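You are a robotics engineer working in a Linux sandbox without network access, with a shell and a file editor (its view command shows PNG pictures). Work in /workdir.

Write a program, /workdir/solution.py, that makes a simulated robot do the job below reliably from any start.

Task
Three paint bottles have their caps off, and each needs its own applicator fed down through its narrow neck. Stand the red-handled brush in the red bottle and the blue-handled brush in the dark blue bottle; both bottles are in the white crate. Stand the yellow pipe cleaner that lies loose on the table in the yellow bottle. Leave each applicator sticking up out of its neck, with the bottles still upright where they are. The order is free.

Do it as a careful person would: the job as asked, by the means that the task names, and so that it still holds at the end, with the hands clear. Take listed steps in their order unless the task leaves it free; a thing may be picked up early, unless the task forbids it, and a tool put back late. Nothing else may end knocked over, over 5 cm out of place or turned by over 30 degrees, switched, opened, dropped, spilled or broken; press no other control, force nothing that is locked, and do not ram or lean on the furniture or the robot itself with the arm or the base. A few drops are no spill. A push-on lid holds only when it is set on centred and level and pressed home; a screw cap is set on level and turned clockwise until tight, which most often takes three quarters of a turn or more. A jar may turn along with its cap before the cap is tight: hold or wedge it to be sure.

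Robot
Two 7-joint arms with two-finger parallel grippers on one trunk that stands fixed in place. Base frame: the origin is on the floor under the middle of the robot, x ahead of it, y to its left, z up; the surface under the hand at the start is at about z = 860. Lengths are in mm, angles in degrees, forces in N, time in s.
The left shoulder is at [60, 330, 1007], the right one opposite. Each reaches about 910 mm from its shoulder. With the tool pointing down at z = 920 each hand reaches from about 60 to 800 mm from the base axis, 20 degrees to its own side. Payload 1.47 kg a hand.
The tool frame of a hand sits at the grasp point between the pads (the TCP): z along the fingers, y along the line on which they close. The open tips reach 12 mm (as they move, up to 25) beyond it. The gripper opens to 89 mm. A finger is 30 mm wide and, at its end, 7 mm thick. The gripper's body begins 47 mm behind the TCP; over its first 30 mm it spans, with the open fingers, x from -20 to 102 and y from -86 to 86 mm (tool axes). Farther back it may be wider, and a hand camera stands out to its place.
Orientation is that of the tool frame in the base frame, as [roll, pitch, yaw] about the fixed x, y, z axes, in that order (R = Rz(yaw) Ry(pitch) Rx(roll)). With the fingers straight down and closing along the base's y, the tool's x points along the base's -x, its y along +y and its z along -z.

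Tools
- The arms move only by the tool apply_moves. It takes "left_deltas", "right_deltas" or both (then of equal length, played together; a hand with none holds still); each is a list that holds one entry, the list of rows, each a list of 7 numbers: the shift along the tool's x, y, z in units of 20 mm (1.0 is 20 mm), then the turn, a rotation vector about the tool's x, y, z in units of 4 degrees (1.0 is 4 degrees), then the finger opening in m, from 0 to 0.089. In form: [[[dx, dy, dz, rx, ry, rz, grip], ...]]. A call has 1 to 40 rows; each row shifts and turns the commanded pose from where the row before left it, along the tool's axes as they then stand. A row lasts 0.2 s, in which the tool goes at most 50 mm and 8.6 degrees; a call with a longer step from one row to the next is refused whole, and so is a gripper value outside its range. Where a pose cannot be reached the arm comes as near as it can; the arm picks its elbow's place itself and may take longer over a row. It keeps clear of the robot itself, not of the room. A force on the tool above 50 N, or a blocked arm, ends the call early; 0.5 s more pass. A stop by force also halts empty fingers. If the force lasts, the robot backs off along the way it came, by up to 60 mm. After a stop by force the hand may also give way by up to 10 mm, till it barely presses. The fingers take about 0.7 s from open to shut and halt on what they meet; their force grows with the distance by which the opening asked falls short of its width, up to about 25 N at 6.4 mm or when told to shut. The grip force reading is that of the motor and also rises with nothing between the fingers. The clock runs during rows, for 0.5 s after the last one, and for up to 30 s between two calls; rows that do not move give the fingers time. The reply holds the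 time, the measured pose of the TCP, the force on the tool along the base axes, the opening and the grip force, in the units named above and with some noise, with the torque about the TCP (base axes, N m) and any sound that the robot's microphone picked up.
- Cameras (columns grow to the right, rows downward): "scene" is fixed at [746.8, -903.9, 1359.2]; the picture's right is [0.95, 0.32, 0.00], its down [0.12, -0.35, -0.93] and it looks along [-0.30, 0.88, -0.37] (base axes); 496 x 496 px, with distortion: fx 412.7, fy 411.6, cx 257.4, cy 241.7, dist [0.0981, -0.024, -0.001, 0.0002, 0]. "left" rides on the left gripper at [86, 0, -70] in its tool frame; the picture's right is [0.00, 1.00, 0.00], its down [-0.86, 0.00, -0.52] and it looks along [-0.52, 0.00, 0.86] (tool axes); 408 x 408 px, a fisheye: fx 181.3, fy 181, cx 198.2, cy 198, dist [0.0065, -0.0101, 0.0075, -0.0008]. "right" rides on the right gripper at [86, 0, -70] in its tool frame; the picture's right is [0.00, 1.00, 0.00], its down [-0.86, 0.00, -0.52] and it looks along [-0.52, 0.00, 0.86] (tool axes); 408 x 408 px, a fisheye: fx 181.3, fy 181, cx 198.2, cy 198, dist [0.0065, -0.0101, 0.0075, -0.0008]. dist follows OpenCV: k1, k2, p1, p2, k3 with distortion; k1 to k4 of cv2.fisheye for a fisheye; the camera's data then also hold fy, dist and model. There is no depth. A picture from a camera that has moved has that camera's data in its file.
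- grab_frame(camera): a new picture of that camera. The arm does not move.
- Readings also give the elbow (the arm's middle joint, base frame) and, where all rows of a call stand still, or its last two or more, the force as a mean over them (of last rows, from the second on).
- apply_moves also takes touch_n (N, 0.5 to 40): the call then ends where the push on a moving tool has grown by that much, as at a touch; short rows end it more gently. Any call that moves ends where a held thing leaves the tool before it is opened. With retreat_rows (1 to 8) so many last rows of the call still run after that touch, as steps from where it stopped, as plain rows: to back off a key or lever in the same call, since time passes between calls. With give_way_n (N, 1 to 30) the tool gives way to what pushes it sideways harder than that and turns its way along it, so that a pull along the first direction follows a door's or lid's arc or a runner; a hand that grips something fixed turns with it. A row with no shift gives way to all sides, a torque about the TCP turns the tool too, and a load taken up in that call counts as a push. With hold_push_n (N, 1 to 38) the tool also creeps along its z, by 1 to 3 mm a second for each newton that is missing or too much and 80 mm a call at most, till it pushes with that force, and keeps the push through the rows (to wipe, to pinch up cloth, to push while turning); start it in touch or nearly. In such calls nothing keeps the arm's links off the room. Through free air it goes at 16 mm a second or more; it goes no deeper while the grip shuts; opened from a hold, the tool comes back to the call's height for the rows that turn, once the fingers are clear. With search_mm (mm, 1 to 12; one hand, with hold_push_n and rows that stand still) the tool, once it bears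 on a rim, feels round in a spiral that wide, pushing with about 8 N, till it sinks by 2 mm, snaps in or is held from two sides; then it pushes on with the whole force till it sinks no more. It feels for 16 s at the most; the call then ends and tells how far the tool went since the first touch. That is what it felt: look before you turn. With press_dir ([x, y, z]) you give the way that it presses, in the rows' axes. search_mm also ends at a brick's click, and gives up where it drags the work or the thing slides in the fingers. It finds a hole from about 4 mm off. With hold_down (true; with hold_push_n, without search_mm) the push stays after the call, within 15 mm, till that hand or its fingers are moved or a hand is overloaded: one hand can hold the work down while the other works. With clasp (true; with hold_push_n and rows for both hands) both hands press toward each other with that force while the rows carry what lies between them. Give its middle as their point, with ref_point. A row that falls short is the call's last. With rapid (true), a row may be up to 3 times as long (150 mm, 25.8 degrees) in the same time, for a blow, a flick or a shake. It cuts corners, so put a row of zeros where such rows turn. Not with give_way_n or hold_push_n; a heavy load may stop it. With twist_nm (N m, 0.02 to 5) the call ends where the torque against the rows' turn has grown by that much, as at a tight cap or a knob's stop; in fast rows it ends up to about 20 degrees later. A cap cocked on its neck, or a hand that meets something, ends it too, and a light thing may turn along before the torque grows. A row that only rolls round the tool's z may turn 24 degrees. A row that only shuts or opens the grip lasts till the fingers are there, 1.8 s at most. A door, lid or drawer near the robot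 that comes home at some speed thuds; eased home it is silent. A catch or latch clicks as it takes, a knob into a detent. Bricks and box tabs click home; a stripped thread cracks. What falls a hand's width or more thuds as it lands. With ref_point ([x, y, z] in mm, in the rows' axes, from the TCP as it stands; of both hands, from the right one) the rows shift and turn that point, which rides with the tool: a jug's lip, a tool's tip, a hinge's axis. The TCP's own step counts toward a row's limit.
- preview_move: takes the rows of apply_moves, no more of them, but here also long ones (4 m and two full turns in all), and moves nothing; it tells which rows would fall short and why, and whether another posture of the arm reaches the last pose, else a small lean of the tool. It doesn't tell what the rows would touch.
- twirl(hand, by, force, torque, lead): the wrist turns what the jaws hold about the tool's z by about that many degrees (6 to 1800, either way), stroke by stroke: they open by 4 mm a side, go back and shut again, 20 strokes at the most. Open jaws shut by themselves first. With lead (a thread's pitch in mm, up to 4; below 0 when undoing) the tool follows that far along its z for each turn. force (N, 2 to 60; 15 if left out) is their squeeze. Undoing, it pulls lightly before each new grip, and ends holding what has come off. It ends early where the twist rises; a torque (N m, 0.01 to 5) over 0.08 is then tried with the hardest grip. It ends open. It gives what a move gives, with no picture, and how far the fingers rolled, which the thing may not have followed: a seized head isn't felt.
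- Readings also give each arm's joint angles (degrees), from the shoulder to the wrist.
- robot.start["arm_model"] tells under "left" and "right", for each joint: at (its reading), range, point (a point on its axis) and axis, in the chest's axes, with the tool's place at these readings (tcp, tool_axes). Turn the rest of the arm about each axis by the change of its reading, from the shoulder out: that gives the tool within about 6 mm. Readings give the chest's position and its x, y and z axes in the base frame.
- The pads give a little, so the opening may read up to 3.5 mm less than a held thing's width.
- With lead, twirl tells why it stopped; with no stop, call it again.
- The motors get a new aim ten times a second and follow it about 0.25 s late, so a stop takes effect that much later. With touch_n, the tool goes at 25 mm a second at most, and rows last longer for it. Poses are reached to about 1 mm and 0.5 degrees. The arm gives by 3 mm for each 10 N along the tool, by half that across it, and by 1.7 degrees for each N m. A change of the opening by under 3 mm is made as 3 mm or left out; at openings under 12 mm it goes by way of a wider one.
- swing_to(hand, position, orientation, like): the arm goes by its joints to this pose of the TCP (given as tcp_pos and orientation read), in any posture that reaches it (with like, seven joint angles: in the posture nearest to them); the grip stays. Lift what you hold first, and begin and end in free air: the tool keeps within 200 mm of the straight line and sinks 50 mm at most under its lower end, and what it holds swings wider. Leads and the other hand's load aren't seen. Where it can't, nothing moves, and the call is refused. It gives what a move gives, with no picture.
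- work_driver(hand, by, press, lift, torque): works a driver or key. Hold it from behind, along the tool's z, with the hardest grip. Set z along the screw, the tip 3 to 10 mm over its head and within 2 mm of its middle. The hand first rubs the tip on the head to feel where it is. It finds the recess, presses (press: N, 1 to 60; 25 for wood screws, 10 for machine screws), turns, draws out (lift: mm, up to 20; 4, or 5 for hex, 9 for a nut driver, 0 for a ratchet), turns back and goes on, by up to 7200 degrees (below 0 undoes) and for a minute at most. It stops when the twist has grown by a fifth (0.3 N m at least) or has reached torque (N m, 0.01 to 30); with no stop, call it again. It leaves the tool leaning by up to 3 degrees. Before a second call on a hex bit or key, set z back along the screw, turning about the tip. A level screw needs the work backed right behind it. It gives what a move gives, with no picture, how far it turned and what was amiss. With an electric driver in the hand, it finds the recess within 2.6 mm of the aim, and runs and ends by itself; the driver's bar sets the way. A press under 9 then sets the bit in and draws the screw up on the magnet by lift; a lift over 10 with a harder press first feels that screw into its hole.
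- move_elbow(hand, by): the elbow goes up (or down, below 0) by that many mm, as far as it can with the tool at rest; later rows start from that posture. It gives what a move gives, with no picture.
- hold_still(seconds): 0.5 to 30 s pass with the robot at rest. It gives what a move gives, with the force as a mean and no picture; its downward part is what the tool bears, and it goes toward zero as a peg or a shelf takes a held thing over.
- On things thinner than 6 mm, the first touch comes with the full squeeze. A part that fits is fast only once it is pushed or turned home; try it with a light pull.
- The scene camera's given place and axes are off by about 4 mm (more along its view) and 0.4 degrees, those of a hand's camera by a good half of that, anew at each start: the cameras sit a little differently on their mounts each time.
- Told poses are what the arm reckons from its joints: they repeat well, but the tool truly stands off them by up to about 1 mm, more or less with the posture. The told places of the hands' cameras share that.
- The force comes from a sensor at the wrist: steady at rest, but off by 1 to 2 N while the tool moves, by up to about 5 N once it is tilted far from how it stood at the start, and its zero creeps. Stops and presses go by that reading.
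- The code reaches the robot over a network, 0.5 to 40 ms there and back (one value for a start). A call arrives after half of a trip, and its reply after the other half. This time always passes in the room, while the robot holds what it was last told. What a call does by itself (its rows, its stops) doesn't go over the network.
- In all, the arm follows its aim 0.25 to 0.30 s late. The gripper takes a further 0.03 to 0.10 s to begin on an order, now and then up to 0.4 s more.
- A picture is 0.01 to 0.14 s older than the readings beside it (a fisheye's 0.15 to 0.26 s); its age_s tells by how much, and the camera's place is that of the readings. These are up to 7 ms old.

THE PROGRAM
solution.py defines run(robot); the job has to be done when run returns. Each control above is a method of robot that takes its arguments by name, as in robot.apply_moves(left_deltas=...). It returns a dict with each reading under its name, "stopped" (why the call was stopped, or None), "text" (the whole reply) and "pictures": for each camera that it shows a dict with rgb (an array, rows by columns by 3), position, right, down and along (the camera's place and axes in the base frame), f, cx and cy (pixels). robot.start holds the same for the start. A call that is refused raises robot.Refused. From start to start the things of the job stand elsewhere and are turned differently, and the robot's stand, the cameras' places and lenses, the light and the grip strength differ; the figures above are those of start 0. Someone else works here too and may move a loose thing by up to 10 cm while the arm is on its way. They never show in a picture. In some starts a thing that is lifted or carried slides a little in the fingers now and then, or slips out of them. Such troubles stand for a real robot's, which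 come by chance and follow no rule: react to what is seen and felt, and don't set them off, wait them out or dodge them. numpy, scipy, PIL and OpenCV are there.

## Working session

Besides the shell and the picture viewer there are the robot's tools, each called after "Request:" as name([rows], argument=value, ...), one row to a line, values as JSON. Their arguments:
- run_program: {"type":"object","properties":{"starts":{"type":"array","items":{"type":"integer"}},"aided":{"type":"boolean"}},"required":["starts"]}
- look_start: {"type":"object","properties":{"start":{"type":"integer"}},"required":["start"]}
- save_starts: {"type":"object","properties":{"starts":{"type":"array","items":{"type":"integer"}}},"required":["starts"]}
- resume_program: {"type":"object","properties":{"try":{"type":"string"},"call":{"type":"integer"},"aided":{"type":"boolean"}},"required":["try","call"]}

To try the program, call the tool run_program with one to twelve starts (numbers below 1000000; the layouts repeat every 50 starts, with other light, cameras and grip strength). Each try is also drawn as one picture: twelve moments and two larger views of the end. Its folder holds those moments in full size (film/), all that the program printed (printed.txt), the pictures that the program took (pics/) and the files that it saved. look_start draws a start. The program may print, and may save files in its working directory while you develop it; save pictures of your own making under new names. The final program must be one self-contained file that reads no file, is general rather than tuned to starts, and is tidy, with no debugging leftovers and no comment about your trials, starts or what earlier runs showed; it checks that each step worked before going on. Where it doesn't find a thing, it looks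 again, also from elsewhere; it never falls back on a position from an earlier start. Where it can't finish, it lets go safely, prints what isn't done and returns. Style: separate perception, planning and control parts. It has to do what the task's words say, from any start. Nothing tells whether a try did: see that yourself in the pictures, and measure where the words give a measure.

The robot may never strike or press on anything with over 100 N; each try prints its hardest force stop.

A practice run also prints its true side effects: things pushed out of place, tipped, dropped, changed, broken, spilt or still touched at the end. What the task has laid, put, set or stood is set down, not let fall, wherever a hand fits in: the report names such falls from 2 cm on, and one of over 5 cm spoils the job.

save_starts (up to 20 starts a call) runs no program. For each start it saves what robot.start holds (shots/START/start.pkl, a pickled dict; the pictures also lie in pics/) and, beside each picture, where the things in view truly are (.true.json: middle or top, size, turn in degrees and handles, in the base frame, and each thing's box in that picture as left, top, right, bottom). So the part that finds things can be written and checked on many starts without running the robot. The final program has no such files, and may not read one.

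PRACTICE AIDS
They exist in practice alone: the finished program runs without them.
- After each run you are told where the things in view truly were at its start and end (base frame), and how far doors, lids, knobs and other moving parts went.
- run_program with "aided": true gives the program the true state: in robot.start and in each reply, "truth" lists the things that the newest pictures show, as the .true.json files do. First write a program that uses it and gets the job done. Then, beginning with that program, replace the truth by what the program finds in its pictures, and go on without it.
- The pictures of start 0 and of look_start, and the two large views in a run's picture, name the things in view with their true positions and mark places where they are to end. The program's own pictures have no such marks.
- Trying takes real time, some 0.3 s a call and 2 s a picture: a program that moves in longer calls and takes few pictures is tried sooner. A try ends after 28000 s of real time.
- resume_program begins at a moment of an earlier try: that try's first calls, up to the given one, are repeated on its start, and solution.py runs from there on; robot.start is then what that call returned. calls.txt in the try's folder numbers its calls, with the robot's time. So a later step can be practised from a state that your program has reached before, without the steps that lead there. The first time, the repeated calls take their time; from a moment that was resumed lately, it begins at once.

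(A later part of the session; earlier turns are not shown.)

```bash
cd /workdir; cat src/c_planning.py src/d_control.py
```

```text
# ============================================================== planning

POLE = balls([[-85.0, 0.0, z] for z in range(760, 1700, 30)], 35.0)
SKYLINE = TABLE + 170.0  # hands and loads travel above this height
PINCH_OPENING = 24.0
CARRY_HEIGHT = TABLE + 225.0  # of the TCP above a lying applicator
STATION = np.array([430.0, 0.0])  # where an applicator changes hands
HOLD_OPENING = 36.0
HOLD_ANGLE = 60.0  # between the feeding tool and the applicator
HOLD_DEPTH = 10.0  # of the applicator beyond the feeding TCP
SPREAD = 125.0  # between the headings of the two hands as they hand over
HOVER = 50.0  # of the tip over the neck
SIDESTEP = 26.0  # of a held applicator between the two pictures that measure it


def hand_boxes(opening):
    """Boxes around a hand in its tool frame: their centres and half sizes."""
    spans = np.array([  # least x, most x, half width, least z, most z
        [-15, 15, opening / 2 + 11, -15, FINGER_REACH],  # fingers
        [-14, 14, opening / 2 + 26, -35, -15],  # knuckles
        [-14, 14, opening / 3 + 56, -85, -35],  # linkage
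        [-26, 31, 52, -100, -45],  # body
        [-37, 37, 48, -155, -100],
        [-38, 38, 45, -300, -155],  # flange
        [-57, -25, 19, -119, -82],  # box on the back
        [75, 109, 17, -98, -60],  # camera
        [30, 80, 6, -130, -85]], float)  # camera stalk
    low = np.column_stack([spans[:, 0], -spans[:, 2], spans[:, 3]])
    high = np.column_stack([spans[:, 1], spans[:, 2], spans[:, 4]])
    return (low + high) / 2, (high - low) / 2


def hand_bottom(pose, opening):
    """The height of the hand's lowest corner."""
    centres, halves = hand_boxes(opening)
    return (transform(pose, centres)[:, 2] - halves @ np.abs(pose[2, :3])).min()


def hand_clearance(pose, opening, obstacles):
    """The least distance from the hand to any of the spheres."""
    local = (obstacles[:, :3] - pose[:3, 3]) @ pose[:3, :3]
    near = np.linalg.norm(local + [0, 0, 120], axis=1) < 320
    centres, halves = hand_boxes(opening)
    outside = np.abs(local[near, None] - centres) - halves
    distance = np.linalg.norm(np.maximum(outside, 0), axis=2) + np.minimum(outside.max(axis=2), 0)
    return (distance - obstacles[near, 3:]).min(initial=100.0)


def ball_clearance(spheres, obstacles):
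    squares = ((spheres[:, :3] ** 2).sum(1)[:, None] + (obstacles[:, :3] ** 2).sum(1)
               - 2 * spheres[:, :3] @ obstacles[:, :3].T)
    distance = np.sqrt(np.maximum(squares, 0)) - spheres[:, 3:] - obstacles[:, 3]
    return distance.min(initial=100.0)


class Chain:
    """The kinematics and the shape of one arm."""

    STRAIGHT_ELBOW = 23.0
    LEVER = 200.0  # weighs turns against shifts

    def __init__(self, start, side):
        model = start["arm_model"][side]
        chest = make_pose(start["chest position"], np.transpose(start["chest axes"]))
        self.zero = np.array(model["at"])
        self.low, self.high = np.array(model["range"], float).T
        self.points = transform(chest, model["point"])
        self.axes = unit(model["axis"]) @ chest[:3, :3].T
        self.tool = chest @ pointing(model["tcp"], model["tool_axes"][2], model["tool_axes"][0])
        self.crosses = np.array([np.cross(np.eye(3), axis) for axis in self.axes])
        self.shoulder = self.points[1]
        self.low[3] = self.STRAIGHT_ELBOW + 8

    def forward(self, joints):
        """Tool poses, joint points and joint axes for rows of joint angles."""
        angles = np.radians(np.atleast_2d(joints) - self.zero)[..., None, None]
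        turns = np.eye(3) + np.sin(angles) * self.crosses + (1 - np.cos(angles)) * (self.crosses @ self.crosses)
        links = np.tile(np.eye(4), (len(angles), 7, 1, 1))
        links[..., :3, :3] = turns
        links[..., :3, 3] = self.points - np.einsum("njab,jb->nja", turns, self.points)
        for joint in range(1, 7):
            links[:, joint] = links[:, joint - 1] @ links[:, joint]
        points = np.einsum("njab,jb->nja", links[..., :3, :3], self.points) + links[..., :3, 3]
        axes = np.einsum("njab,jb->nja", links[..., :3, :3], self.axes)
        return links[:, 6] @ self.tool, points, axes

    def solve(self, goal, joints, steps, tidy=0):
        """Damped least squares toward `goal`; the first `tidy` steps also raise the elbow."""
        joints = np.array(np.atleast_2d(joints), float)
        for step in range(steps + 1):
            tools, points, axes = self.forward(joints)
            spin = Rotation.from_matrix(goal[:3, :3] @ tools[:, :3, :3].transpose(0, 2, 1)).as_rotvec()
            error = np.hstack([goal[:3, 3] - tools[:, :3, 3], self.LEVER * spin])
            miss = np.linalg.norm(error, axis=1)
            if step == steps or (step >= tidy and miss.max() < 0.3):
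                return joints, miss
            moves = np.concatenate([np.cross(axes, tools[:, None, :3, 3] - points), self.LEVER * axes], axis=2)
            inverse = moves @ np.linalg.inv(moves.transpose(0, 2, 1) @ moves + 60 * np.eye(6))
            error *= np.minimum(1, 90 / np.maximum(miss, 1e-9))[:, None]
            change = np.zeros_like(joints)
            if step < tidy:
                change = np.radians(np.clip(joints, self.low + 30, self.high - 30) - joints) * 0.3
                change[:, 2] -= 0.3 * np.radians(joints[:, 2])
                error -= np.einsum("nja,nj->na", moves, change)
            change += np.einsum("nja,na->nj", inverse, error)
            change *= np.minimum(1, 0.5 / np.abs(change).max(axis=1, keepdims=True).clip(1e-9))
            joints = np.clip(joints + np.degrees(change), self.low, self.high)

    def slack(self, joints):
        """How far the joints are from the nearest end of their ranges."""
        return np.minimum(joints - self.low, self.high - joints).min(axis=-1)

    def awkwardness(self, joints):
        """Grows as the elbow leaves its place on top, the arm twists and joints near their limits."""
        _, points, _ = self.forward(joints)
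        line = unit(points[:, 5] - self.shoulder)
        elbow = points[:, 3] - self.shoulder
        elbow = unit(elbow - line * (elbow * line).sum(1, keepdims=True))
        outward = unit(np.cross(UP, line))
        swivel = np.degrees(np.arcsin(np.abs((elbow * outward).sum(1))))
        swivel = np.where(elbow[:, 2] < -0.2, 180 - swivel, swivel)
        twist = 0.5 * np.maximum(np.abs(joints[:, 2]) - 60, 0) + 0.2 * np.abs(joints[:, 4])
        return 0.5 * swivel + twist + 2 * np.maximum(25 - self.slack(joints), 0)

    def postures(self, goal, now):
        """Distinct joint angles that reach `goal`, each with a cost, the best first."""
        base = self.axes[0, 2] * (azimuth(goal[:3, 3] - 200 * goal[:3, 2] - self.shoulder))
        seeds = [now] + [[base, -10, 0, 110, roll, pitch, spin]
                         for (roll, pitch), spin in product(((0, 70), (-90, 60), (90, 60), (0, -30)), (-110, 0, 110))]
        joints, miss = self.solve(goal, seeds, 45, tidy=30)
        joints = joints[(miss < 1) & (self.slack(joints) > 3)]
        if not len(joints):
            return []
        costs = self.awkwardness(joints) + 0.06 * np.abs(joints - now).sum(axis=1)
        found = []
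        for index in np.argsort(costs):
            if all(np.abs(joints[index] - other).max() > 15 for _, other in found):
                found.append((costs[index], joints[index]))
        return found

    def track(self, joints, poses):
        """The joint angles along a path of poses, or None where the arm cannot follow it."""
        path = []
        for pose in poses:
            (joints,), (miss,) = self.solve(pose, joints, 8)
            if miss > 1 or self.slack(joints) < 2:
                return None
            path.append(joints)

    def swings_wide(self, first, last):
        """Whether the tool strays far from the straight line between two postures."""
        points = self.forward(np.linspace(first, last, 15))[0][:, :3, 3]
        strays = np.linalg.norm(points - np.linspace(points[0], points[-1], 15), axis=1).max()
        return strays > 150 or points[:, 2].min() < min(points[0, 2], points[-1, 2]) - 35

    def link_balls(self, joints):
        """Spheres around the arm from the upper arm to the wrist."""
        (tool,), (points,), (axes,) = self.forward(joints)
        elbow, wrist = points[3], points[5]
        knee = wrist + axes[4] * ((elbow - wrist) @ axes[4])
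        head = tool[:3, 3] + tool[:3, 2] * ((wrist - tool[:3, 3]) @ tool[:3, 2])
        return np.vstack([balls(np.linspace(self.shoulder, points[2], 6), 70.0),
                          balls([elbow, knee], 66.0),
                          balls(np.linspace(knee, wrist, 9)[1:-1], 58.0),
                          balls([wrist + offset * axes[5] for offset in (-45, 0, 45)], 47.0),
                          balls([(wrist + head) / 2], 46.0)])

    def body_balls(self, joints):
        """Spheres around the whole arm with its hand, as the other arm has to see it."""
        (tool,), _, _ = self.forward(joints)
        hand = np.array([[0, 0, 5, 28], [0, 0, -25, 34], [0, 35, -65, 36], [0, -35, -65, 36], [0, 0, -100, 58],
                         [0, 0, -150, 48], [0, 0, -200, 45], [0, 0, -255, 45], [92, 0, -80, 24]], float)
        column = balls(self.shoulder - np.outer(np.arange(0, 260, 30), UP), 55.0)
        return np.vstack([self.link_balls(joints), column, balls(transform(tool, hand[:, :3]), hand[:, 3])])


@dataclass(frozen=True)
class Plan:
    """Where an arm is to go.  The label tells what it is to do from there."""
    cost: float
    pose: np.ndarray
    joints: np.ndarray
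    label: object


@dataclass
class Freedom:
    """What one arm may do just now."""
    chain: Chain
    joints: np.ndarray
    obstacles: np.ndarray
    opening: float
    load: Stick = None  # in the tool frame

    def beside(self, *spheres):
        return replace(self, obstacles=np.vstack([self.obstacles, *spheres]))

    def clearance(self, path, at_work=False):
        """The least room around the arm along a joint path.

        At work the hand may go down among the things, and its load is meant to meet them.
        """
        least = 100.0
        for joints, tool in zip(np.atleast_2d(path), self.chain.forward(path)[0]):
            spheres = self.chain.link_balls(joints)
            if self.load and not at_work:
                spheres = np.vstack([spheres, self.load.moved(tool).balls()])
            least = min(least, ball_clearance(spheres, self.obstacles), hand_clearance(tool, self.opening, self.obstacles))
            if not at_work:
                outer = spheres[np.linalg.norm(spheres[:, :3] - self.chain.shoulder, axis=1) > 200]
                least = min(least, hand_bottom(tool, self.opening) - SKYLINE, (outer[:, 2] - outer[:, 3]).min() - SKYLINE)
        return least

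    def posture(self, pose, then=(), margin=15.0):
        """Cost and angles of the best clear posture for `pose` from which the work `then` is clear too."""
        if min(hand_clearance(p, self.opening, self.obstacles) for p in (pose, *then)) < margin:
            return None
        options = []
        for cost, joints in self.chain.postures(pose, self.joints)[:3]:
            path = self.chain.track(joints, (pose, *then))
            room = -1 if path is None else min(self.clearance(path, at_work=True), self.clearance(path[0]))
            if room >= margin:
                strain = max(12 - self.chain.slack(path).min(), 0) + 0.15 * np.abs(np.diff(path, axis=0)).sum()
                options.append((cost + strain + max(30 - room, 0), joints))
        return min(options, key=lambda option: option[0], default=None)

    def plans(self, candidates, margin=15.0):
        """Yields a plan for each (penalty, pose, work after it, label) that can be done, the best first."""
        waiting = []
        for penalty, pose, then, label in sorted(candidates, key=lambda candidate: candidate[0]):
            while waiting and waiting[0].cost < penalty + 15:
                yield waiting.pop(0)
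            if found := self.posture(pose, then, margin):
                waiting.append(Plan(penalty + found[0], pose, found[1], label))
                waiting.sort(key=lambda plan: plan.cost)
        yield from waiting

    def swing_is_clear(self, first, last, margin):
        return self.clearance(np.linspace(first, last, int(np.abs(last - first).max() / 4) + 2)) >= margin

    def route(self, goal):
        """Postures to swing through, ending with `goal`, or None."""
        now = self.joints
        margin = min(20.0, self.clearance([now, goal]) - 3)
        if self.swing_is_clear(now, goal, margin):
            return [goal]
        first, middle, last = self.chain.forward([now, (now + goal) / 2, goal])[0]
        inward = unit((self.chain.shoulder - middle[:3, 3]) * [1, 1, 0])
        outward = np.array([0.0, np.sign(self.chain.shoulder[1]), 0.0])
        for lift, pull, spread in ((0, 0, 0), (60, 0, 0), (60, 100, 0), (0, 0, 120), (120, 0, 0), (60, 0, 200),
                                   (120, 150, 0), (200, 80, 0), (150, 0, 300)):
            detour = lift * UP + pull * inward + spread * outward
            (via,), _ = self.chain.solve(shifted(middle, detour), (now + goal) / 2, 12)
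            (leave,), _ = self.chain.solve(shifted(first, detour), now, 12)
            (enter,), _ = self.chain.solve(shifted(last, detour), goal, 12)
            for stops in ([via, goal], [leave, goal], [enter, goal], [leave, via, enter, goal]):
                if all(self.swing_is_clear(a, b, margin) for a, b in zip([now] + stops, stops)):
                    return stops
        return None


# -------------------------------------------------------------- looking

def plan_look(freedom, targets, eyes, dips):
    """Plans to see the targets from one of the (penalty, camera place), a little above the picture's middle."""
    candidates = []
    for (penalty, eye), dip, swerve in product(eyes, dips, (0, 25, -25, 50, -50, 80, -80)):
        pose = reaching(eye, azimuth(eye - freedom.chain.shoulder) + swerve, dip)
        sights = unit(np.atleast_2d(targets) - eye)
        x, y, z = sights.mean(axis=0) @ pose[:3, :3]
        for roll in (0.0, 0.6 * np.degrees(np.arctan2(-y, np.hypot(x, z)))):
            axes = pose[:3, :3] @ turn(UP, roll)
            right, down, along = (sights @ axes @ CAMERA_AXES).T
            aside, above = np.degrees(np.arctan2([right, -down], along))
            off = np.hypot(aside, above - 12).max()
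            behind_hand = (above < -16) | ((above < -3) & (np.abs(aside) > 12))
            if off < 40 and not behind_hand.any():
                cost = penalty + 0.15 * abs(swerve) + 0.02 * off ** 2 + 0.1 * abs(roll)
                candidates.append((cost, with_camera_at(eye, make_pose(eye, axes)), (), None))
    return freedom.plans(candidates, margin=18.0)


def plan_side_view(freedom, tool, foot, top):
    """Plans to see an upright stick from `foot` to `top`, across the plane of the fingers that hold it."""
    angles = (45, 65, 90, 110, 125, 140, -45, -65, -90, -110, -125, -140)
    eyes = [(0.6 * abs(abs(angle) - 90) + 0.15 * (distance - 150) + 0.1 * lift,
             top + lift * UP + distance * heading(azimuth(tool[:3, 2]) + angle))
            for angle, distance, lift in product(angles, (150, 190, 230), (25, 60))]
    return plan_look(freedom, [foot, top], eyes, (5, 15, 28))


# -------------------------------------------------------------- picking up and laying down

def pinch_pose(stick, place, camera_side):
    """The tool pose, straight down with the finger tips on the table, around a lying stick."""
    point = stick.at(place)
    return pointing([point[0], point[1], TABLE + FINGER_REACH], -UP, camera_side * stick.axis)


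def rising(pose):
    return shifted(pose, max(CARRY_HEIGHT - pose[2, 3], 0.0) * UP)


def plan_pinch(freedom, stick, places, margin):
    """Plans that end above a clear pinch; the label is the pinching pose."""
    candidates = []
    for place, side in product(places, (1, -1)):
        pose = pinch_pose(stick, place, side)
        way_down = between(rising(pose), pose, 25)
        room = min(hand_clearance(p, freedom.opening, freedom.obstacles) for p in way_down)
        if room >= margin:
            penalty = 0.4 * abs(place - stick.kind.pinch_at[0]) + 3 * max(22 - room, 0)
            candidates.append((penalty, rising(pose), way_down, pose))
    return freedom.plans(candidates, margin)


def holding_pose(load, tip, axis, ahead):
    """The tool pose that puts `load` at `tip` along `axis`, the fingers pointing toward `ahead`."""
    return pointing(tip, axis, ahead) @ np.linalg.inv(pointing(load.tip, load.axis, UP))


def plan_lay_down(freedom):
    """Plans that end above a free spot for the load; the label is the pose in which it lies there."""
    load, candidates = freedom.load, []
    for x, y, direction in product((330, 380, 430), (-120, -60, 0, 60, 120), range(0, 360, 45)):
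        pose = holding_pose(load, [x, y, 0] - load.kind.length / 2 * heading(direction), heading(direction), -UP)
        spheres = load.moved(pose).balls()
        bottom = min(hand_bottom(pose, freedom.opening), (spheres[:, 2] - spheres[:, 3]).min())
        pose = shifted(pose, (TABLE - bottom) * UP)
        room = ball_clearance(load.moved(pose).balls(), freedom.obstacles)
        if room > 25:
            above = shifted(pose, 200 * UP)
            candidates.append((100 - room + 0.1 * np.hypot(x - 380, y), above, between(above, pose, 40), pose))
    return freedom.plans(candidates)


# -------------------------------------------------------------- handing over

def station_pose(load, direction):
    """The pose in which the picking hand holds its load upright, tip down, for the other hand."""
    pose = holding_pose(load, [*STATION, SKYLINE + 35], UP, heading(direction))
    return shifted(pose, max(SKYLINE + 30 - hand_bottom(pose, 0.0), 0.0) * UP)


def hold_pose(stick, direction):
    """The pose in which the feeding hand, coming toward `direction`, grips the upper end."""
    ahead = across(heading(direction), stick.axis)
    z = np.sin(np.radians(HOLD_ANGLE)) * ahead - np.cos(np.radians(HOLD_ANGLE)) * stick.axis
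    return pointing(stick.at(stick.kind.hold_at) - HOLD_DEPTH * z, z, stick.axis)


def plan_take(freedom, stick, giving_pose):
    """Plans from which to close in on the offered stick; the label is the gripping pose."""
    candidates = []
    for swerve in (0, 15, -15, -35):
        pose = hold_pose(stick, azimuth(giving_pose[:3, 2]) - SPREAD + swerve)
        ready = backed_off(pose, 70)
        candidates.append((abs(swerve), ready, between(ready, pose, 35), pose))
    apart = np.linalg.norm(freedom.obstacles[:, :3] - giving_pose[:3, 3], axis=1) > 40
    return replace(freedom, obstacles=freedom.obstacles[apart], opening=HOLD_OPENING).plans(candidates, margin=5.0)


def plan_offer(giver, taker):
    """Plans to hold the load at the station in a way that suits both arms."""
    candidates = []
    for bias in (0, 15, -15, 30, -30):
        pose = station_pose(giver.load, SPREAD / 2 + bias)
        found = giver.posture(pose)
        takes = plan_take(taker.beside(giver.chain.body_balls(found[1])), giver.load.moved(pose), pose) if found else ()
        candidates += [(take.cost + 0.3 * abs(bias), pose, (), None) for take in islice(takes, 1)]
    return giver.plans(candidates)


# -------------------------------------------------------------- feeding

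@dataclass(frozen=True)
class Feed:
    """The way into a neck: the fingers point toward `direction`, the stick leans back by `lean`."""
    neck: np.ndarray
    direction: float
    lean: float

    def pose(self, load, depth):
        """The tool pose with the tip `depth` down the neck; the lean fades so that it misses the wall."""
        lean = min(np.radians(self.lean), np.arctan2(10.0, max(depth, 1.0)))
        axis = np.cos(lean) * UP - np.sin(lean) * heading(self.direction)
        return holding_pose(load, self.neck - depth * axis, axis, heading(self.direction))

    def path(self, load, first, last, step):
        depths = np.linspace(first, last, int(np.ceil(abs(last - first) / step)) + 2)[1:]
        return [self.pose(load, depth) for depth in depths]

    def way_in(self, load, step):
        return [self.pose(load, -HOVER)] + self.path(load, -HOVER, min(deepest_feed(load), BOTTLE_DEPTH), step)

    def waiting_pose(self, load):
        return shifted(self.pose(load, -HOVER), -SIDESTEP * heading(self.direction))


def deepest_feed(load):
    """How deep the tip can go with the fingers still clear of the rim."""
    corners = np.array([[x, 0, FINGER_REACH] for x in (-15, 15)])
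    return ((corners - load.tip) @ load.axis).min() - 2.5


def plan_feed(freedom, neck):
    """Plans that end with the load waiting over this neck; the label is the feed."""
    load, candidates = freedom.load, []
    for swerve, lean in product((0, 15, -15, 35, -35, 60, -60), (0, 6, 12, 18)):
        feed = Feed(neck, azimuth(neck - freedom.chain.shoulder) + swerve, lean)
        candidates.append((0.4 * abs(swerve) + 0.7 * lean, feed.waiting_pose(load), feed.way_in(load, 25), feed))
    return freedom.plans(candidates, margin=6.0)


# ============================================================== control

class Arm:
    """Moves one arm.  Both arms share the latest readings."""

    def __init__(self, robot, side, readings):
        self.robot, self.side, self.readings = robot, side, readings
        self.chain = Chain(robot.start, side)
        self.asked_pose, self.asked_opening = self.pose, self.opening
        self.gripped_at = None  # the opening as the fingers shut on the load
        self.mount_error = None  # of the camera, in the tool frame
        self.load = None  # the stick in the fingers, in the tool frame

    @property
    def pose(self):
        angles = self.readings[self.side + "_orientation"]
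        return make_pose(self.readings[self.side + "_tcp_pos"],
                         Rotation.from_euler("xyz", angles, degrees=True).as_matrix())

    @property
    def joints(self):
        return np.array(self.readings[self.side + "_joint angles"])

    @property
    def opening(self):
        return self.readings[self.side + "_opening"]

    @property
    def held(self):
        """The load in the base frame."""
        return self.load.moved(self.pose)

    def grips_something(self):
        return 0.7 < self.opening < 14

    def check_load(self):
        if self.load and not self.grips_something():
            name, self.load = self.load.kind.name, None
            raise Setback(f"the {name} slipped out of the {self.side} hand")

    def rows(self, poses):
        rows, last = [], self.asked_pose
        for pose in poses:
            step = np.linalg.inv(last) @ pose
            spin = Rotation.from_matrix(step[:3, :3]).as_rotvec(degrees=True)
            rows.append([*map(float, step[:3, 3] / 20), *map(float, spin / 4), self.asked_opening / 1000])
            last = pose
        return rows

    def note(self, reply, pose):
        """Takes in the reply to a move toward `pose`."""
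        self.readings.update(reply)
        distance, angle = gap(self.pose, pose)
        self.asked_pose = self.pose if reply["stopped"] or distance > 2.5 or angle > 1 else pose
        self.check_load()

    def follow(self, poses, **options):
        """Goes through closely spaced poses; tells why it stopped early, or None."""
        for first in range(0, len(poses), 40):
            part = poses[first:first + 40]
            try:
                self.note(self.robot.apply_moves(**{self.side + "_deltas": [self.rows(part)]}, **options), part[-1])
            except self.robot.Refused as refusal:
                raise Setback(f"the {self.side} arm would not move: {refusal}") from None
            if self.readings["stopped"]:
                break
        return self.readings["stopped"]

    def expect(self, pose):
        distance, angle = gap(self.pose, pose)
        if distance > 8 or angle > 4:
            raise Setback(f"the {self.side} hand ended {distance:.0f} mm and {angle:.0f} degrees off its aim"
                          f" (stopped: {self.readings['stopped']})")

    def line(self, pose, step=30.0):
        """Goes straight to `pose` through free air."""
        self.follow(between(self.asked_pose, pose, step, 6.0))
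        self.expect(pose)

    def feel(self, poses, force=2.5):
        """Follows the poses; tells whether a touch ended the move."""
        return self.follow(poses, touch_n=force) is not None

    def swing(self, joints, pose=None):
        """Goes by the joints; a wide or refused swing is made in halves."""
        pose = self.chain.forward(joints)[0][0] if pose is None else pose
        if not self.chain.swings_wide(self.joints, joints):
            try:
                self.note(self.robot.swing_to(hand=self.side, position=pose[:3, 3].tolist(),
                                              orientation=roll_pitch_yaw(pose), like=joints.tolist()), pose)
                return self.expect(pose)
            except self.robot.Refused as refusal:
                if np.abs(joints - self.joints).max() < 25:
                    raise Setback(f"the {self.side} arm would not swing: {refusal}") from None
        self.swing((self.joints + joints) / 2)
        self.swing(joints, pose)

    def open(self, opening):
        self.load = None
        if abs(self.opening - opening) > 3:
            self.asked_opening = opening
            self.follow([self.asked_pose])

    def grip(self, stick):
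        """Shuts the fingers on a stick; tells whether they caught it."""
        self.asked_opening = 0.0
        if self.follow([self.asked_pose]):
            self.follow([self.asked_pose])
        if self.grips_something():
            self.load, self.gripped_at = stick.moved(np.linalg.inv(self.pose)), self.opening
        return self.load is not None

    def look(self):
        picture = self.robot.grab_frame(camera=self.side)["pictures"][self.side]
        if self.mount_error is None:
            self.mount_error = find_mount_error(View(picture, self.pose, self.opening, np.zeros(3)))
        return View(picture, self.pose, self.opening, self.mount_error)
```

```bash
cd /workdir; cat src/e_job.py
```

```text
# ============================================================== the job

WIDE_OPEN = 89.0
KINDS = (BLUE_BRUSH, RED_BRUSH, PIPE_CLEANER)  # the far bottle first, so that no brush is in the way

# Areas to search, as centre and reach, and sets of camera places that overlook them.
FRONT = ((400.0, 0.0), (270.0, 380.0))
BACK = ((820.0, 50.0), (170.0, 250.0))
FRONT_EYES = (((300, 160), (380, 220), (380, 100), (450, 160), (520, 160)),
              ((330, 150), (440, 300), (590, 250), (580, 110)))
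BACK_EYES = (((720, 150), (770, 60), (720, -30)),
             ((780, 220), (820, 120), (800, 20), (740, -110)))


class Job:
    """Does the steps in turn and keeps track of where the things are."""

    def __init__(self, robot):
        readings = dict(robot.start)
        self.left, self.right = Arm(robot, "left", readings), Arm(robot, "right", readings)
        self.lying = {}  # sticks on the table, by kind
        self.standing = {}  # sticks in their bottles, by kind
        self.necks = {}  # centres of the rims, by colour
        self.measured = None  # the colour of the neck that is known exactly
        self.decoys = []  # places that looked like a neck only from afar
        self.clutter = np.zeros((0, 4))

    # ---------------------------------------------------------- getting about

    def other(self, arm):
        return self.right if arm is self.left else self.left

    def freedom(self, arm, without=None, alone=False):
        """The arm among all that is known, but for one stick or bottle and, if alone, the other arm."""
        spheres = [POLE, self.clutter]
        spheres += [bottle_balls(neck) for colour, neck in self.necks.items() if colour != without]
        spheres += [stick.balls() for kind, stick in self.lying.items() if kind != without]
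        spheres += [stick.balls() + [0, 0, 0, 10] for stick in self.standing.values()]
        other = self.other(arm)
        if not alone:
            spheres.append(other.chain.body_balls(other.joints))
        return Freedom(arm.chain, arm.joints, np.vstack(spheres), arm.asked_opening, arm.load)

    def reach(self, arm, plans):
        """Swings the arm to the best plan to which there is a clear way; returns that plan, or None."""
        freedom, other = self.freedom(arm), self.other(arm)
        if other.load:
            freedom = freedom.beside(other.held.balls())
        for plan in islice(plans, 25):
            if stops := freedom.route(plan.joints):
                for stop in stops[:-1]:
                    arm.swing(stop)
                arm.swing(plan.joints, plan.pose)
                return plan
        return None

    def travel(self, arm, plans, purpose):
        """Like `reach`, where it has to work; returns the plan's label."""
        plan = self.reach(arm, plans)
        if plan is None:
            raise Setback(f"the {arm.side} arm has no clear way to {purpose}")
        return plan.label

    def park(self, arm):
        side = np.sign(arm.chain.shoulder[1])
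        if side * arm.pose[1, 3] < 450:
            candidates = [(shift + lift, reaching([330, side * (470 + shift), TABLE + 340 + lift], 20 * side, 75), (), None)
                          for shift, lift in product((0, 80), (0, 60))]
            self.travel(arm, self.freedom(arm).plans(candidates), "rest")

    def get_clear(self):
        """After a setback: lifts whatever is low, straight out of where it is."""
        for arm in (self.left, self.right):
            if not arm.grips_something():
                arm.load = None
            bottom = min(hand_bottom(arm.pose, arm.opening), arm.held.tip[2] if arm.load else np.inf)
            way = arm.held.axis if arm.load and arm.held.axis[2] > 0.8 else UP
            if bottom < SKYLINE + 15:
                arm.line(shifted(arm.pose, (SKYLINE + 25 - bottom) * way), 15)

    # ---------------------------------------------------------- finding things

    def survey(self, eyes):
        """Pictures of the front of the table, a list for each empty hand."""
        views = {arm: [] for arm in (self.left, self.right) if not arm.load}
        for (x, y), arm in product(eyes, views):
            arm.open(WIDE_OPEN)
            side = np.sign(arm.chain.shoulder[1])
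            eye = np.array([x, side * y + 50, TABLE + 340])
            pose = with_camera_at(eye, reaching(eye, -20 * side, 75))
            if self.reach(arm, self.freedom(arm).plans([(0.0, pose, (), None)])):
                views[arm].append(arm.look())
        return [taken for taken in views.values() if taken]

    def search_table(self, enough):
        """Finds what lies on the table, the yellow bottle and what stands in the way, till `enough()`."""
        held = [arm.load.kind for arm in (self.left, self.right) if arm.load]
        views = []
        for eyes in FRONT_EYES:
            groups = self.survey(eyes)
            views += sum(groups, [])
            if groups:
                self.lying = {kind: stick for kind in KINDS if kind not in (*self.standing, *held)
                              and (stick := find_lying(kind, views, *FRONT))}
                if self.measured != "yellow":
                    self.necks.update(find_necks(["yellow"], views, *FRONT, self.decoys))
                self.clutter = columns(np.vstack([find_clutter(group, *FRONT) for group in groups]), self.necks.values())
            if enough():
                return

    def search_crate(self, arm, colour):
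        views = []
        for eyes in BACK_EYES:
            for x, y in eyes:
                eye = np.array([x, y, TABLE + 370.0])
                if self.reach(arm, plan_look(self.freedom(arm), eye + [110, 0, -220], [(0.0, eye)], (35, 50))):
                    views.append(arm.look())
            if views:
                self.necks = {**find_necks(["blue", "red"], views, *BACK, self.decoys), **self.necks}
            if colour in self.necks:
                return

    def locate(self, kind):
        """Sees to it that the stick's place on the table is known."""
        if kind not in self.lying:
            self.search_table(lambda: kind in self.lying and "yellow" in self.necks)
        if kind not in self.lying:
            raise Setback(f"the {kind.name} is not to be seen on the table")

    def measure_neck(self, colour):
        """Looks down the neck from close by, if it can with the hand that is going to feed it."""
        arm = self.right if self.left.load else self.left
        self.park(self.other(arm))
        arm.open(WIDE_OPEN)
        if colour == "yellow" and colour not in self.necks:
            self.search_table(lambda: colour in self.necks)
            self.park(self.other(arm))
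        elif colour not in self.necks:
            self.search_crate(arm, colour)
        if colour not in self.necks:
            raise Setback(f"the {colour} bottle is not to be seen")
        neck, views = self.necks[colour], []
        back = azimuth(arm.chain.shoulder - neck)
        for offset in (55 * heading(back + 60), 55 * heading(back - 60), 5 * heading(back)):
            eyes = [(shift + lift, neck + offset + shift * heading(back) + (180 + lift) * UP)
                    for shift, lift in product((0, 20, 45), (0, 40))]
            if self.reach(arm, plan_look(self.freedom(arm), neck, eyes, (30, 45, 60))):
                views.append(arm.look())
        exact = confirm_neck(colour, views, neck) if views else None
        if exact is None:
            self.decoys.append(self.necks.pop(colour))
            raise Setback(f"the {colour} bottle is not where it was seen")
        self.necks[colour], self.measured = exact, colour

    def measure_load(self, holder, watcher, pose, slide):
        """Moves the holder on to `pose` before the watcher's eye and corrects its load by what is seen.

        The stick may have slid by as much as `slide`.  Returns the two sightings.
        """
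        first = watcher.look(), holder.pose
        holder.line(pose, 13)
        second = watcher.look(), holder.pose
        found = find_held(holder.load, [first, second], [second[0], first[0]], slide)
        if found is None:
            raise Setback(f"the {holder.load.kind.name} is not to be seen in the {holder.side} hand")
        holder.load = found
        return [first, second]

    # ---------------------------------------------------------- picking up

    def pinch(self, arm, kind, pose, sure):
        """Comes down on a lying stick, looking twice on the way; tells whether it is in the hand.

        If its place is `sure`, it may be hidden by glare in these two pictures.
        """
        known, view = self.lying.pop(kind), arm.look()
        stick = find_lying(kind, [view], known.at(kind.length / 2), (130, 130))
        moved = not stick or min(stick.offset_from(known), stick.flipped().offset_from(known)) > kind.dyed_from + 20
        if moved and not sure:
            return False
        arm.open(PINCH_OPENING)
        blocked = arm.feel(between(arm.pose, shifted(pose, 30 * UP), 5.0), 4.0)
        stick = None if blocked else confirm_lying(known, arm.look()) or (known if sure else None)
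        if stick and stick.axis @ known.axis < 0:
            self.lying[kind] = stick
        elif stick:
            pose = pinch_pose(stick, stick.place_of(pose[:3, 3]), np.sign(pose[:3, 0] @ stick.axis))
            arm.line(shifted(pose, 14 * UP), 12)
            near = shifted(pose, 3 * UP)
            arm.feel(between(arm.pose, near, 3.0) + between(near, shifted(pose, -3 * UP), 0.75))
            if arm.pose[2, 3] > near[2, 3] or not arm.grip(stick):
                arm.open(PINCH_OPENING)
        arm.line(rising(arm.pose))
        return arm.load is not None

    def lay_down(self, arm):
        kind = arm.load.kind
        self.park(self.other(arm))
        pose = self.travel(arm, plan_lay_down(self.freedom(arm)), f"lay the {kind.name} down")
        near = shifted(pose, 15 * UP)
        arm.feel(between(arm.pose, near, 5.0) + between(near, pose, 1.5))
        if arm.pose[2, 3] > pose[2, 3] + 20:
            self.clutter = np.vstack([self.clutter, arm.held.balls()])
            raise Setback(f"something is in the way of laying the {kind.name} down")
        arm.open(PINCH_OPENING + 6)
        arm.line(rising(arm.pose))

    def pick_up(self, kind):
        """Ends with the stick in the right hand; one that lies awkwardly is first laid in the open."""
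        _, lowest, highest = kind.pinch_at
        anywhere = np.arange(15, kind.length - 5, 8.0)
        last = None
        for _ in range(6):
            self.locate(kind)
            stick = self.lying[kind]
            for arm, places, margin in ((self.right, np.arange(lowest, highest + 1, 5.0), 6.0),
                                        (self.right, anywhere, 3.0), (self.left, anywhere, 3.0)):
                self.park(self.other(arm))
                arm.open(WIDE_OPEN)
                freedom = replace(self.freedom(arm, without=kind), opening=PINCH_OPENING)
                if plan := self.reach(arm, plan_pinch(freedom, stick, places, margin)):
                    break
            else:
                del self.lying[kind]
                raise Setback(f"no hand can reach the {kind.name}")
            if self.pinch(arm, kind, plan.label, sure=last is not None and stick.offset_from(last) < 10):
                if places is not anywhere:
                    return
                self.lay_down(arm)
            last = stick
        raise Setback(f"the {kind.name} could not be picked up")

    # ---------------------------------------------------------- handing over

    def offer(self):
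        """The right hand holds the stick upright at the station, and the left one sees how it sits."""
        giver, taker = self.right, self.left
        kind = giver.load.kind
        taker.open(WIDE_OPEN)
        for _ in range(3):
            self.park(taker)
            self.travel(giver, plan_offer(self.freedom(giver), self.freedom(taker, alone=True)), "offer its load")
            pose = backed_off(giver.pose, SIDESTEP)
            stick = giver.load.moved(backed_off(giver.pose, SIDESTEP / 2))
            freedom = self.freedom(taker).beside(stick.balls() + [0, 0, 0, SIDESTEP / 2])
            self.travel(taker, plan_side_view(freedom, pose, stick.tip, stick.at(kind.length + 10)), "see the offered stick")
            sightings = self.measure_load(giver, taker, pose, kind.dyed_from + 30)
            giver.load = right_way_round(giver.load, sightings)
            if not 5 < giver.load.place_of(FINGER_REACH * UP) < kind.hold_at - 40:
                self.lay_down(giver)
                raise Setback(f"the {kind.name} sits too far along in the right hand to be handed over")
            if angle_between(giver.held.axis, UP) < 12 and any(plan_take(self.freedom(taker), giver.held, giver.pose)):
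                return
        raise Setback(f"the {kind.name} keeps turning in the right hand")

    def hand_over(self):
        giver, taker = self.right, self.left
        self.offer()
        taker.open(HOLD_OPENING)
        pose = self.travel(taker, plan_take(self.freedom(taker), giver.held, giver.pose), "take the stick")
        taker.line(backed_off(pose, 40), 15)
        taker.line(pose, 12)
        giver.check_load()
        stick = giver.held
        if not taker.grip(stick):
            taker.open(HOLD_OPENING)
            taker.line(backed_off(pose, 70))
            raise Setback(f"the left hand missed the {stick.kind.name}")
        giver.open(HOLD_OPENING)
        giver.line(backed_off(giver.pose, 90))
        taker.check_load()

    # ---------------------------------------------------------- feeding

    def watch_feed(self, feed):
        """Puts the right camera where it sees the stick go into the neck."""
        feeder, watcher = self.left, self.right
        poses = feed.way_in(feeder.load, 60)
        postures = feeder.chain.track(feeder.joints, poses + [backed_off(poses[-1], 90)])
        freedom = self.freedom(watcher).beside(feeder.held.balls(), feeder.load.moved(poses[0]).balls(),
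                                               *map(feeder.chain.body_balls, [] if postures is None else postures))
        self.travel(watcher, plan_side_view(freedom, poses[0], feed.neck, feed.neck + 160 * UP), "watch the neck")

    def aim(self, colour):
        """Brings the tip over the neck; returns the feed and a picture of the empty neck."""
        feeder = self.left
        for _ in range(4):
            self.park(self.right)
            self.right.open(WIDE_OPEN)
            feed = self.travel(feeder, plan_feed(self.freedom(feeder, without=colour), self.necks[colour]),
                               f"reach the {colour} bottle")
            self.watch_feed(feed)
            expected = feeder.load
            views = [view for view, _ in self.measure_load(feeder, self.right, feed.pose(expected, -HOVER), 35)]
            if not is_in_place(colour, views, feed.neck):
                self.measured = None
                raise Setback(f"the {colour} bottle is no longer to be seen where it was")
            if feeder.load.offset_from(expected) < 18:
                feeder.line(feed.pose(feeder.load, -HOVER), 12)
                return feed, views[0]
        raise Setback(f"the {feeder.load.kind.name} keeps moving in the left hand")

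    def enter(self, feed, backdrop):
        """Puts the tip through the neck."""
        feeder, name = self.left, self.left.load.kind.name
        feeder.line(feed.pose(feeder.load, -20), 10)
        if feeder.feel(feed.path(feeder.load, -20, 30, 2.5)):
            self.measured = None
            raise Setback(f"the {name} met something at the neck")
        seen = find_held(feeder.load, [(self.right.look(), feeder.pose)], [backdrop])
        if seen and distance_to_axis(seen.moved(feeder.pose), feed.neck) > NECK_RADIUS:
            self.measured = None
            raise Setback(f"the {name} went past the neck")

    def lower(self, feed):
        """Goes down till the tip touches the floor or the fingers are just over the rim."""
        feeder, load = self.left, self.left.load
        last = min(deepest_feed(load), BOTTLE_DEPTH + 15)
        slow = min(last, BOTTLE_DEPTH) - 12
        touched = feeder.feel(feed.path(load, 30, slow, 5.0) + feed.path(load, slow, last, 1.0))
        depth = feeder.held.place_of(feed.neck)
        if depth < slow - 5 or (not touched and last == BOTTLE_DEPTH + 15):
            raise Setback(f"the {load.kind.name} found no floor where it should, at a depth of {depth:.0f} mm")
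        if touched:
            feeder.line(shifted(feeder.pose, 1.5 * UP))

    def feed(self, kind):
        feeder, watcher = self.left, self.right
        feed, backdrop = self.aim(kind.colour)
        if deepest_feed(feeder.load) < kind.least_depth or feeder.opening > feeder.gripped_at + 1.5:
            self.lay_down(feeder)
            raise Setback(f"the {kind.name} sits badly in the left hand")
        self.enter(feed, backdrop)
        self.lower(feed)
        self.standing[kind] = feeder.held
        feeder.open(55.0)
        feeder.line(backed_off(feeder.pose, 90), 15)
        if not is_standing(kind, feed.neck, watcher.look(), backdrop):
            del self.standing[kind]
            raise Setback(f"the {kind.name} is not to be seen in the neck")

    # ---------------------------------------------------------- all of it

    def stand(self, kind):
        """Carries on with one applicator from wherever it is now."""
        self.get_clear()
        if not (self.left.load or self.right.load):
            self.locate(kind)
        if self.measured != kind.colour:
            self.measure_neck(kind.colour)
        if not (self.left.load or self.right.load):
            self.pick_up(kind)
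        if not self.left.load:
            self.hand_over()
        self.feed(kind)

    def let_go(self):
        """Lays down whatever is still in a hand."""
        self.get_clear()
        for arm in (self.left, self.right):
            if arm.load:
                self.lay_down(arm)

    def rest(self):
        self.get_clear()
        for arm in (self.right, self.left):
            self.park(arm)


def persist(step, tries):
    """Runs a step till it works, at most so many times."""
    for _ in range(tries):
        try:
            return step()
        except Setback as setback:
            print(f"Setback: {setback}.")


def run(robot):
    job = Job(robot)
    for kind in KINDS:
        for _ in range(2):
            if kind not in job.standing:
                persist(lambda: job.stand(kind), 4)
                persist(job.let_go, 3)
    persist(job.rest, 3)
    missing = [kind for kind in KINDS if kind not in job.standing]
    for kind in missing:
        print(f"Not done: the {kind.name} does not stand in the {kind.colour} bottle.")
    if not missing:
        print("Done: all three applicators stand in their bottles.")
```

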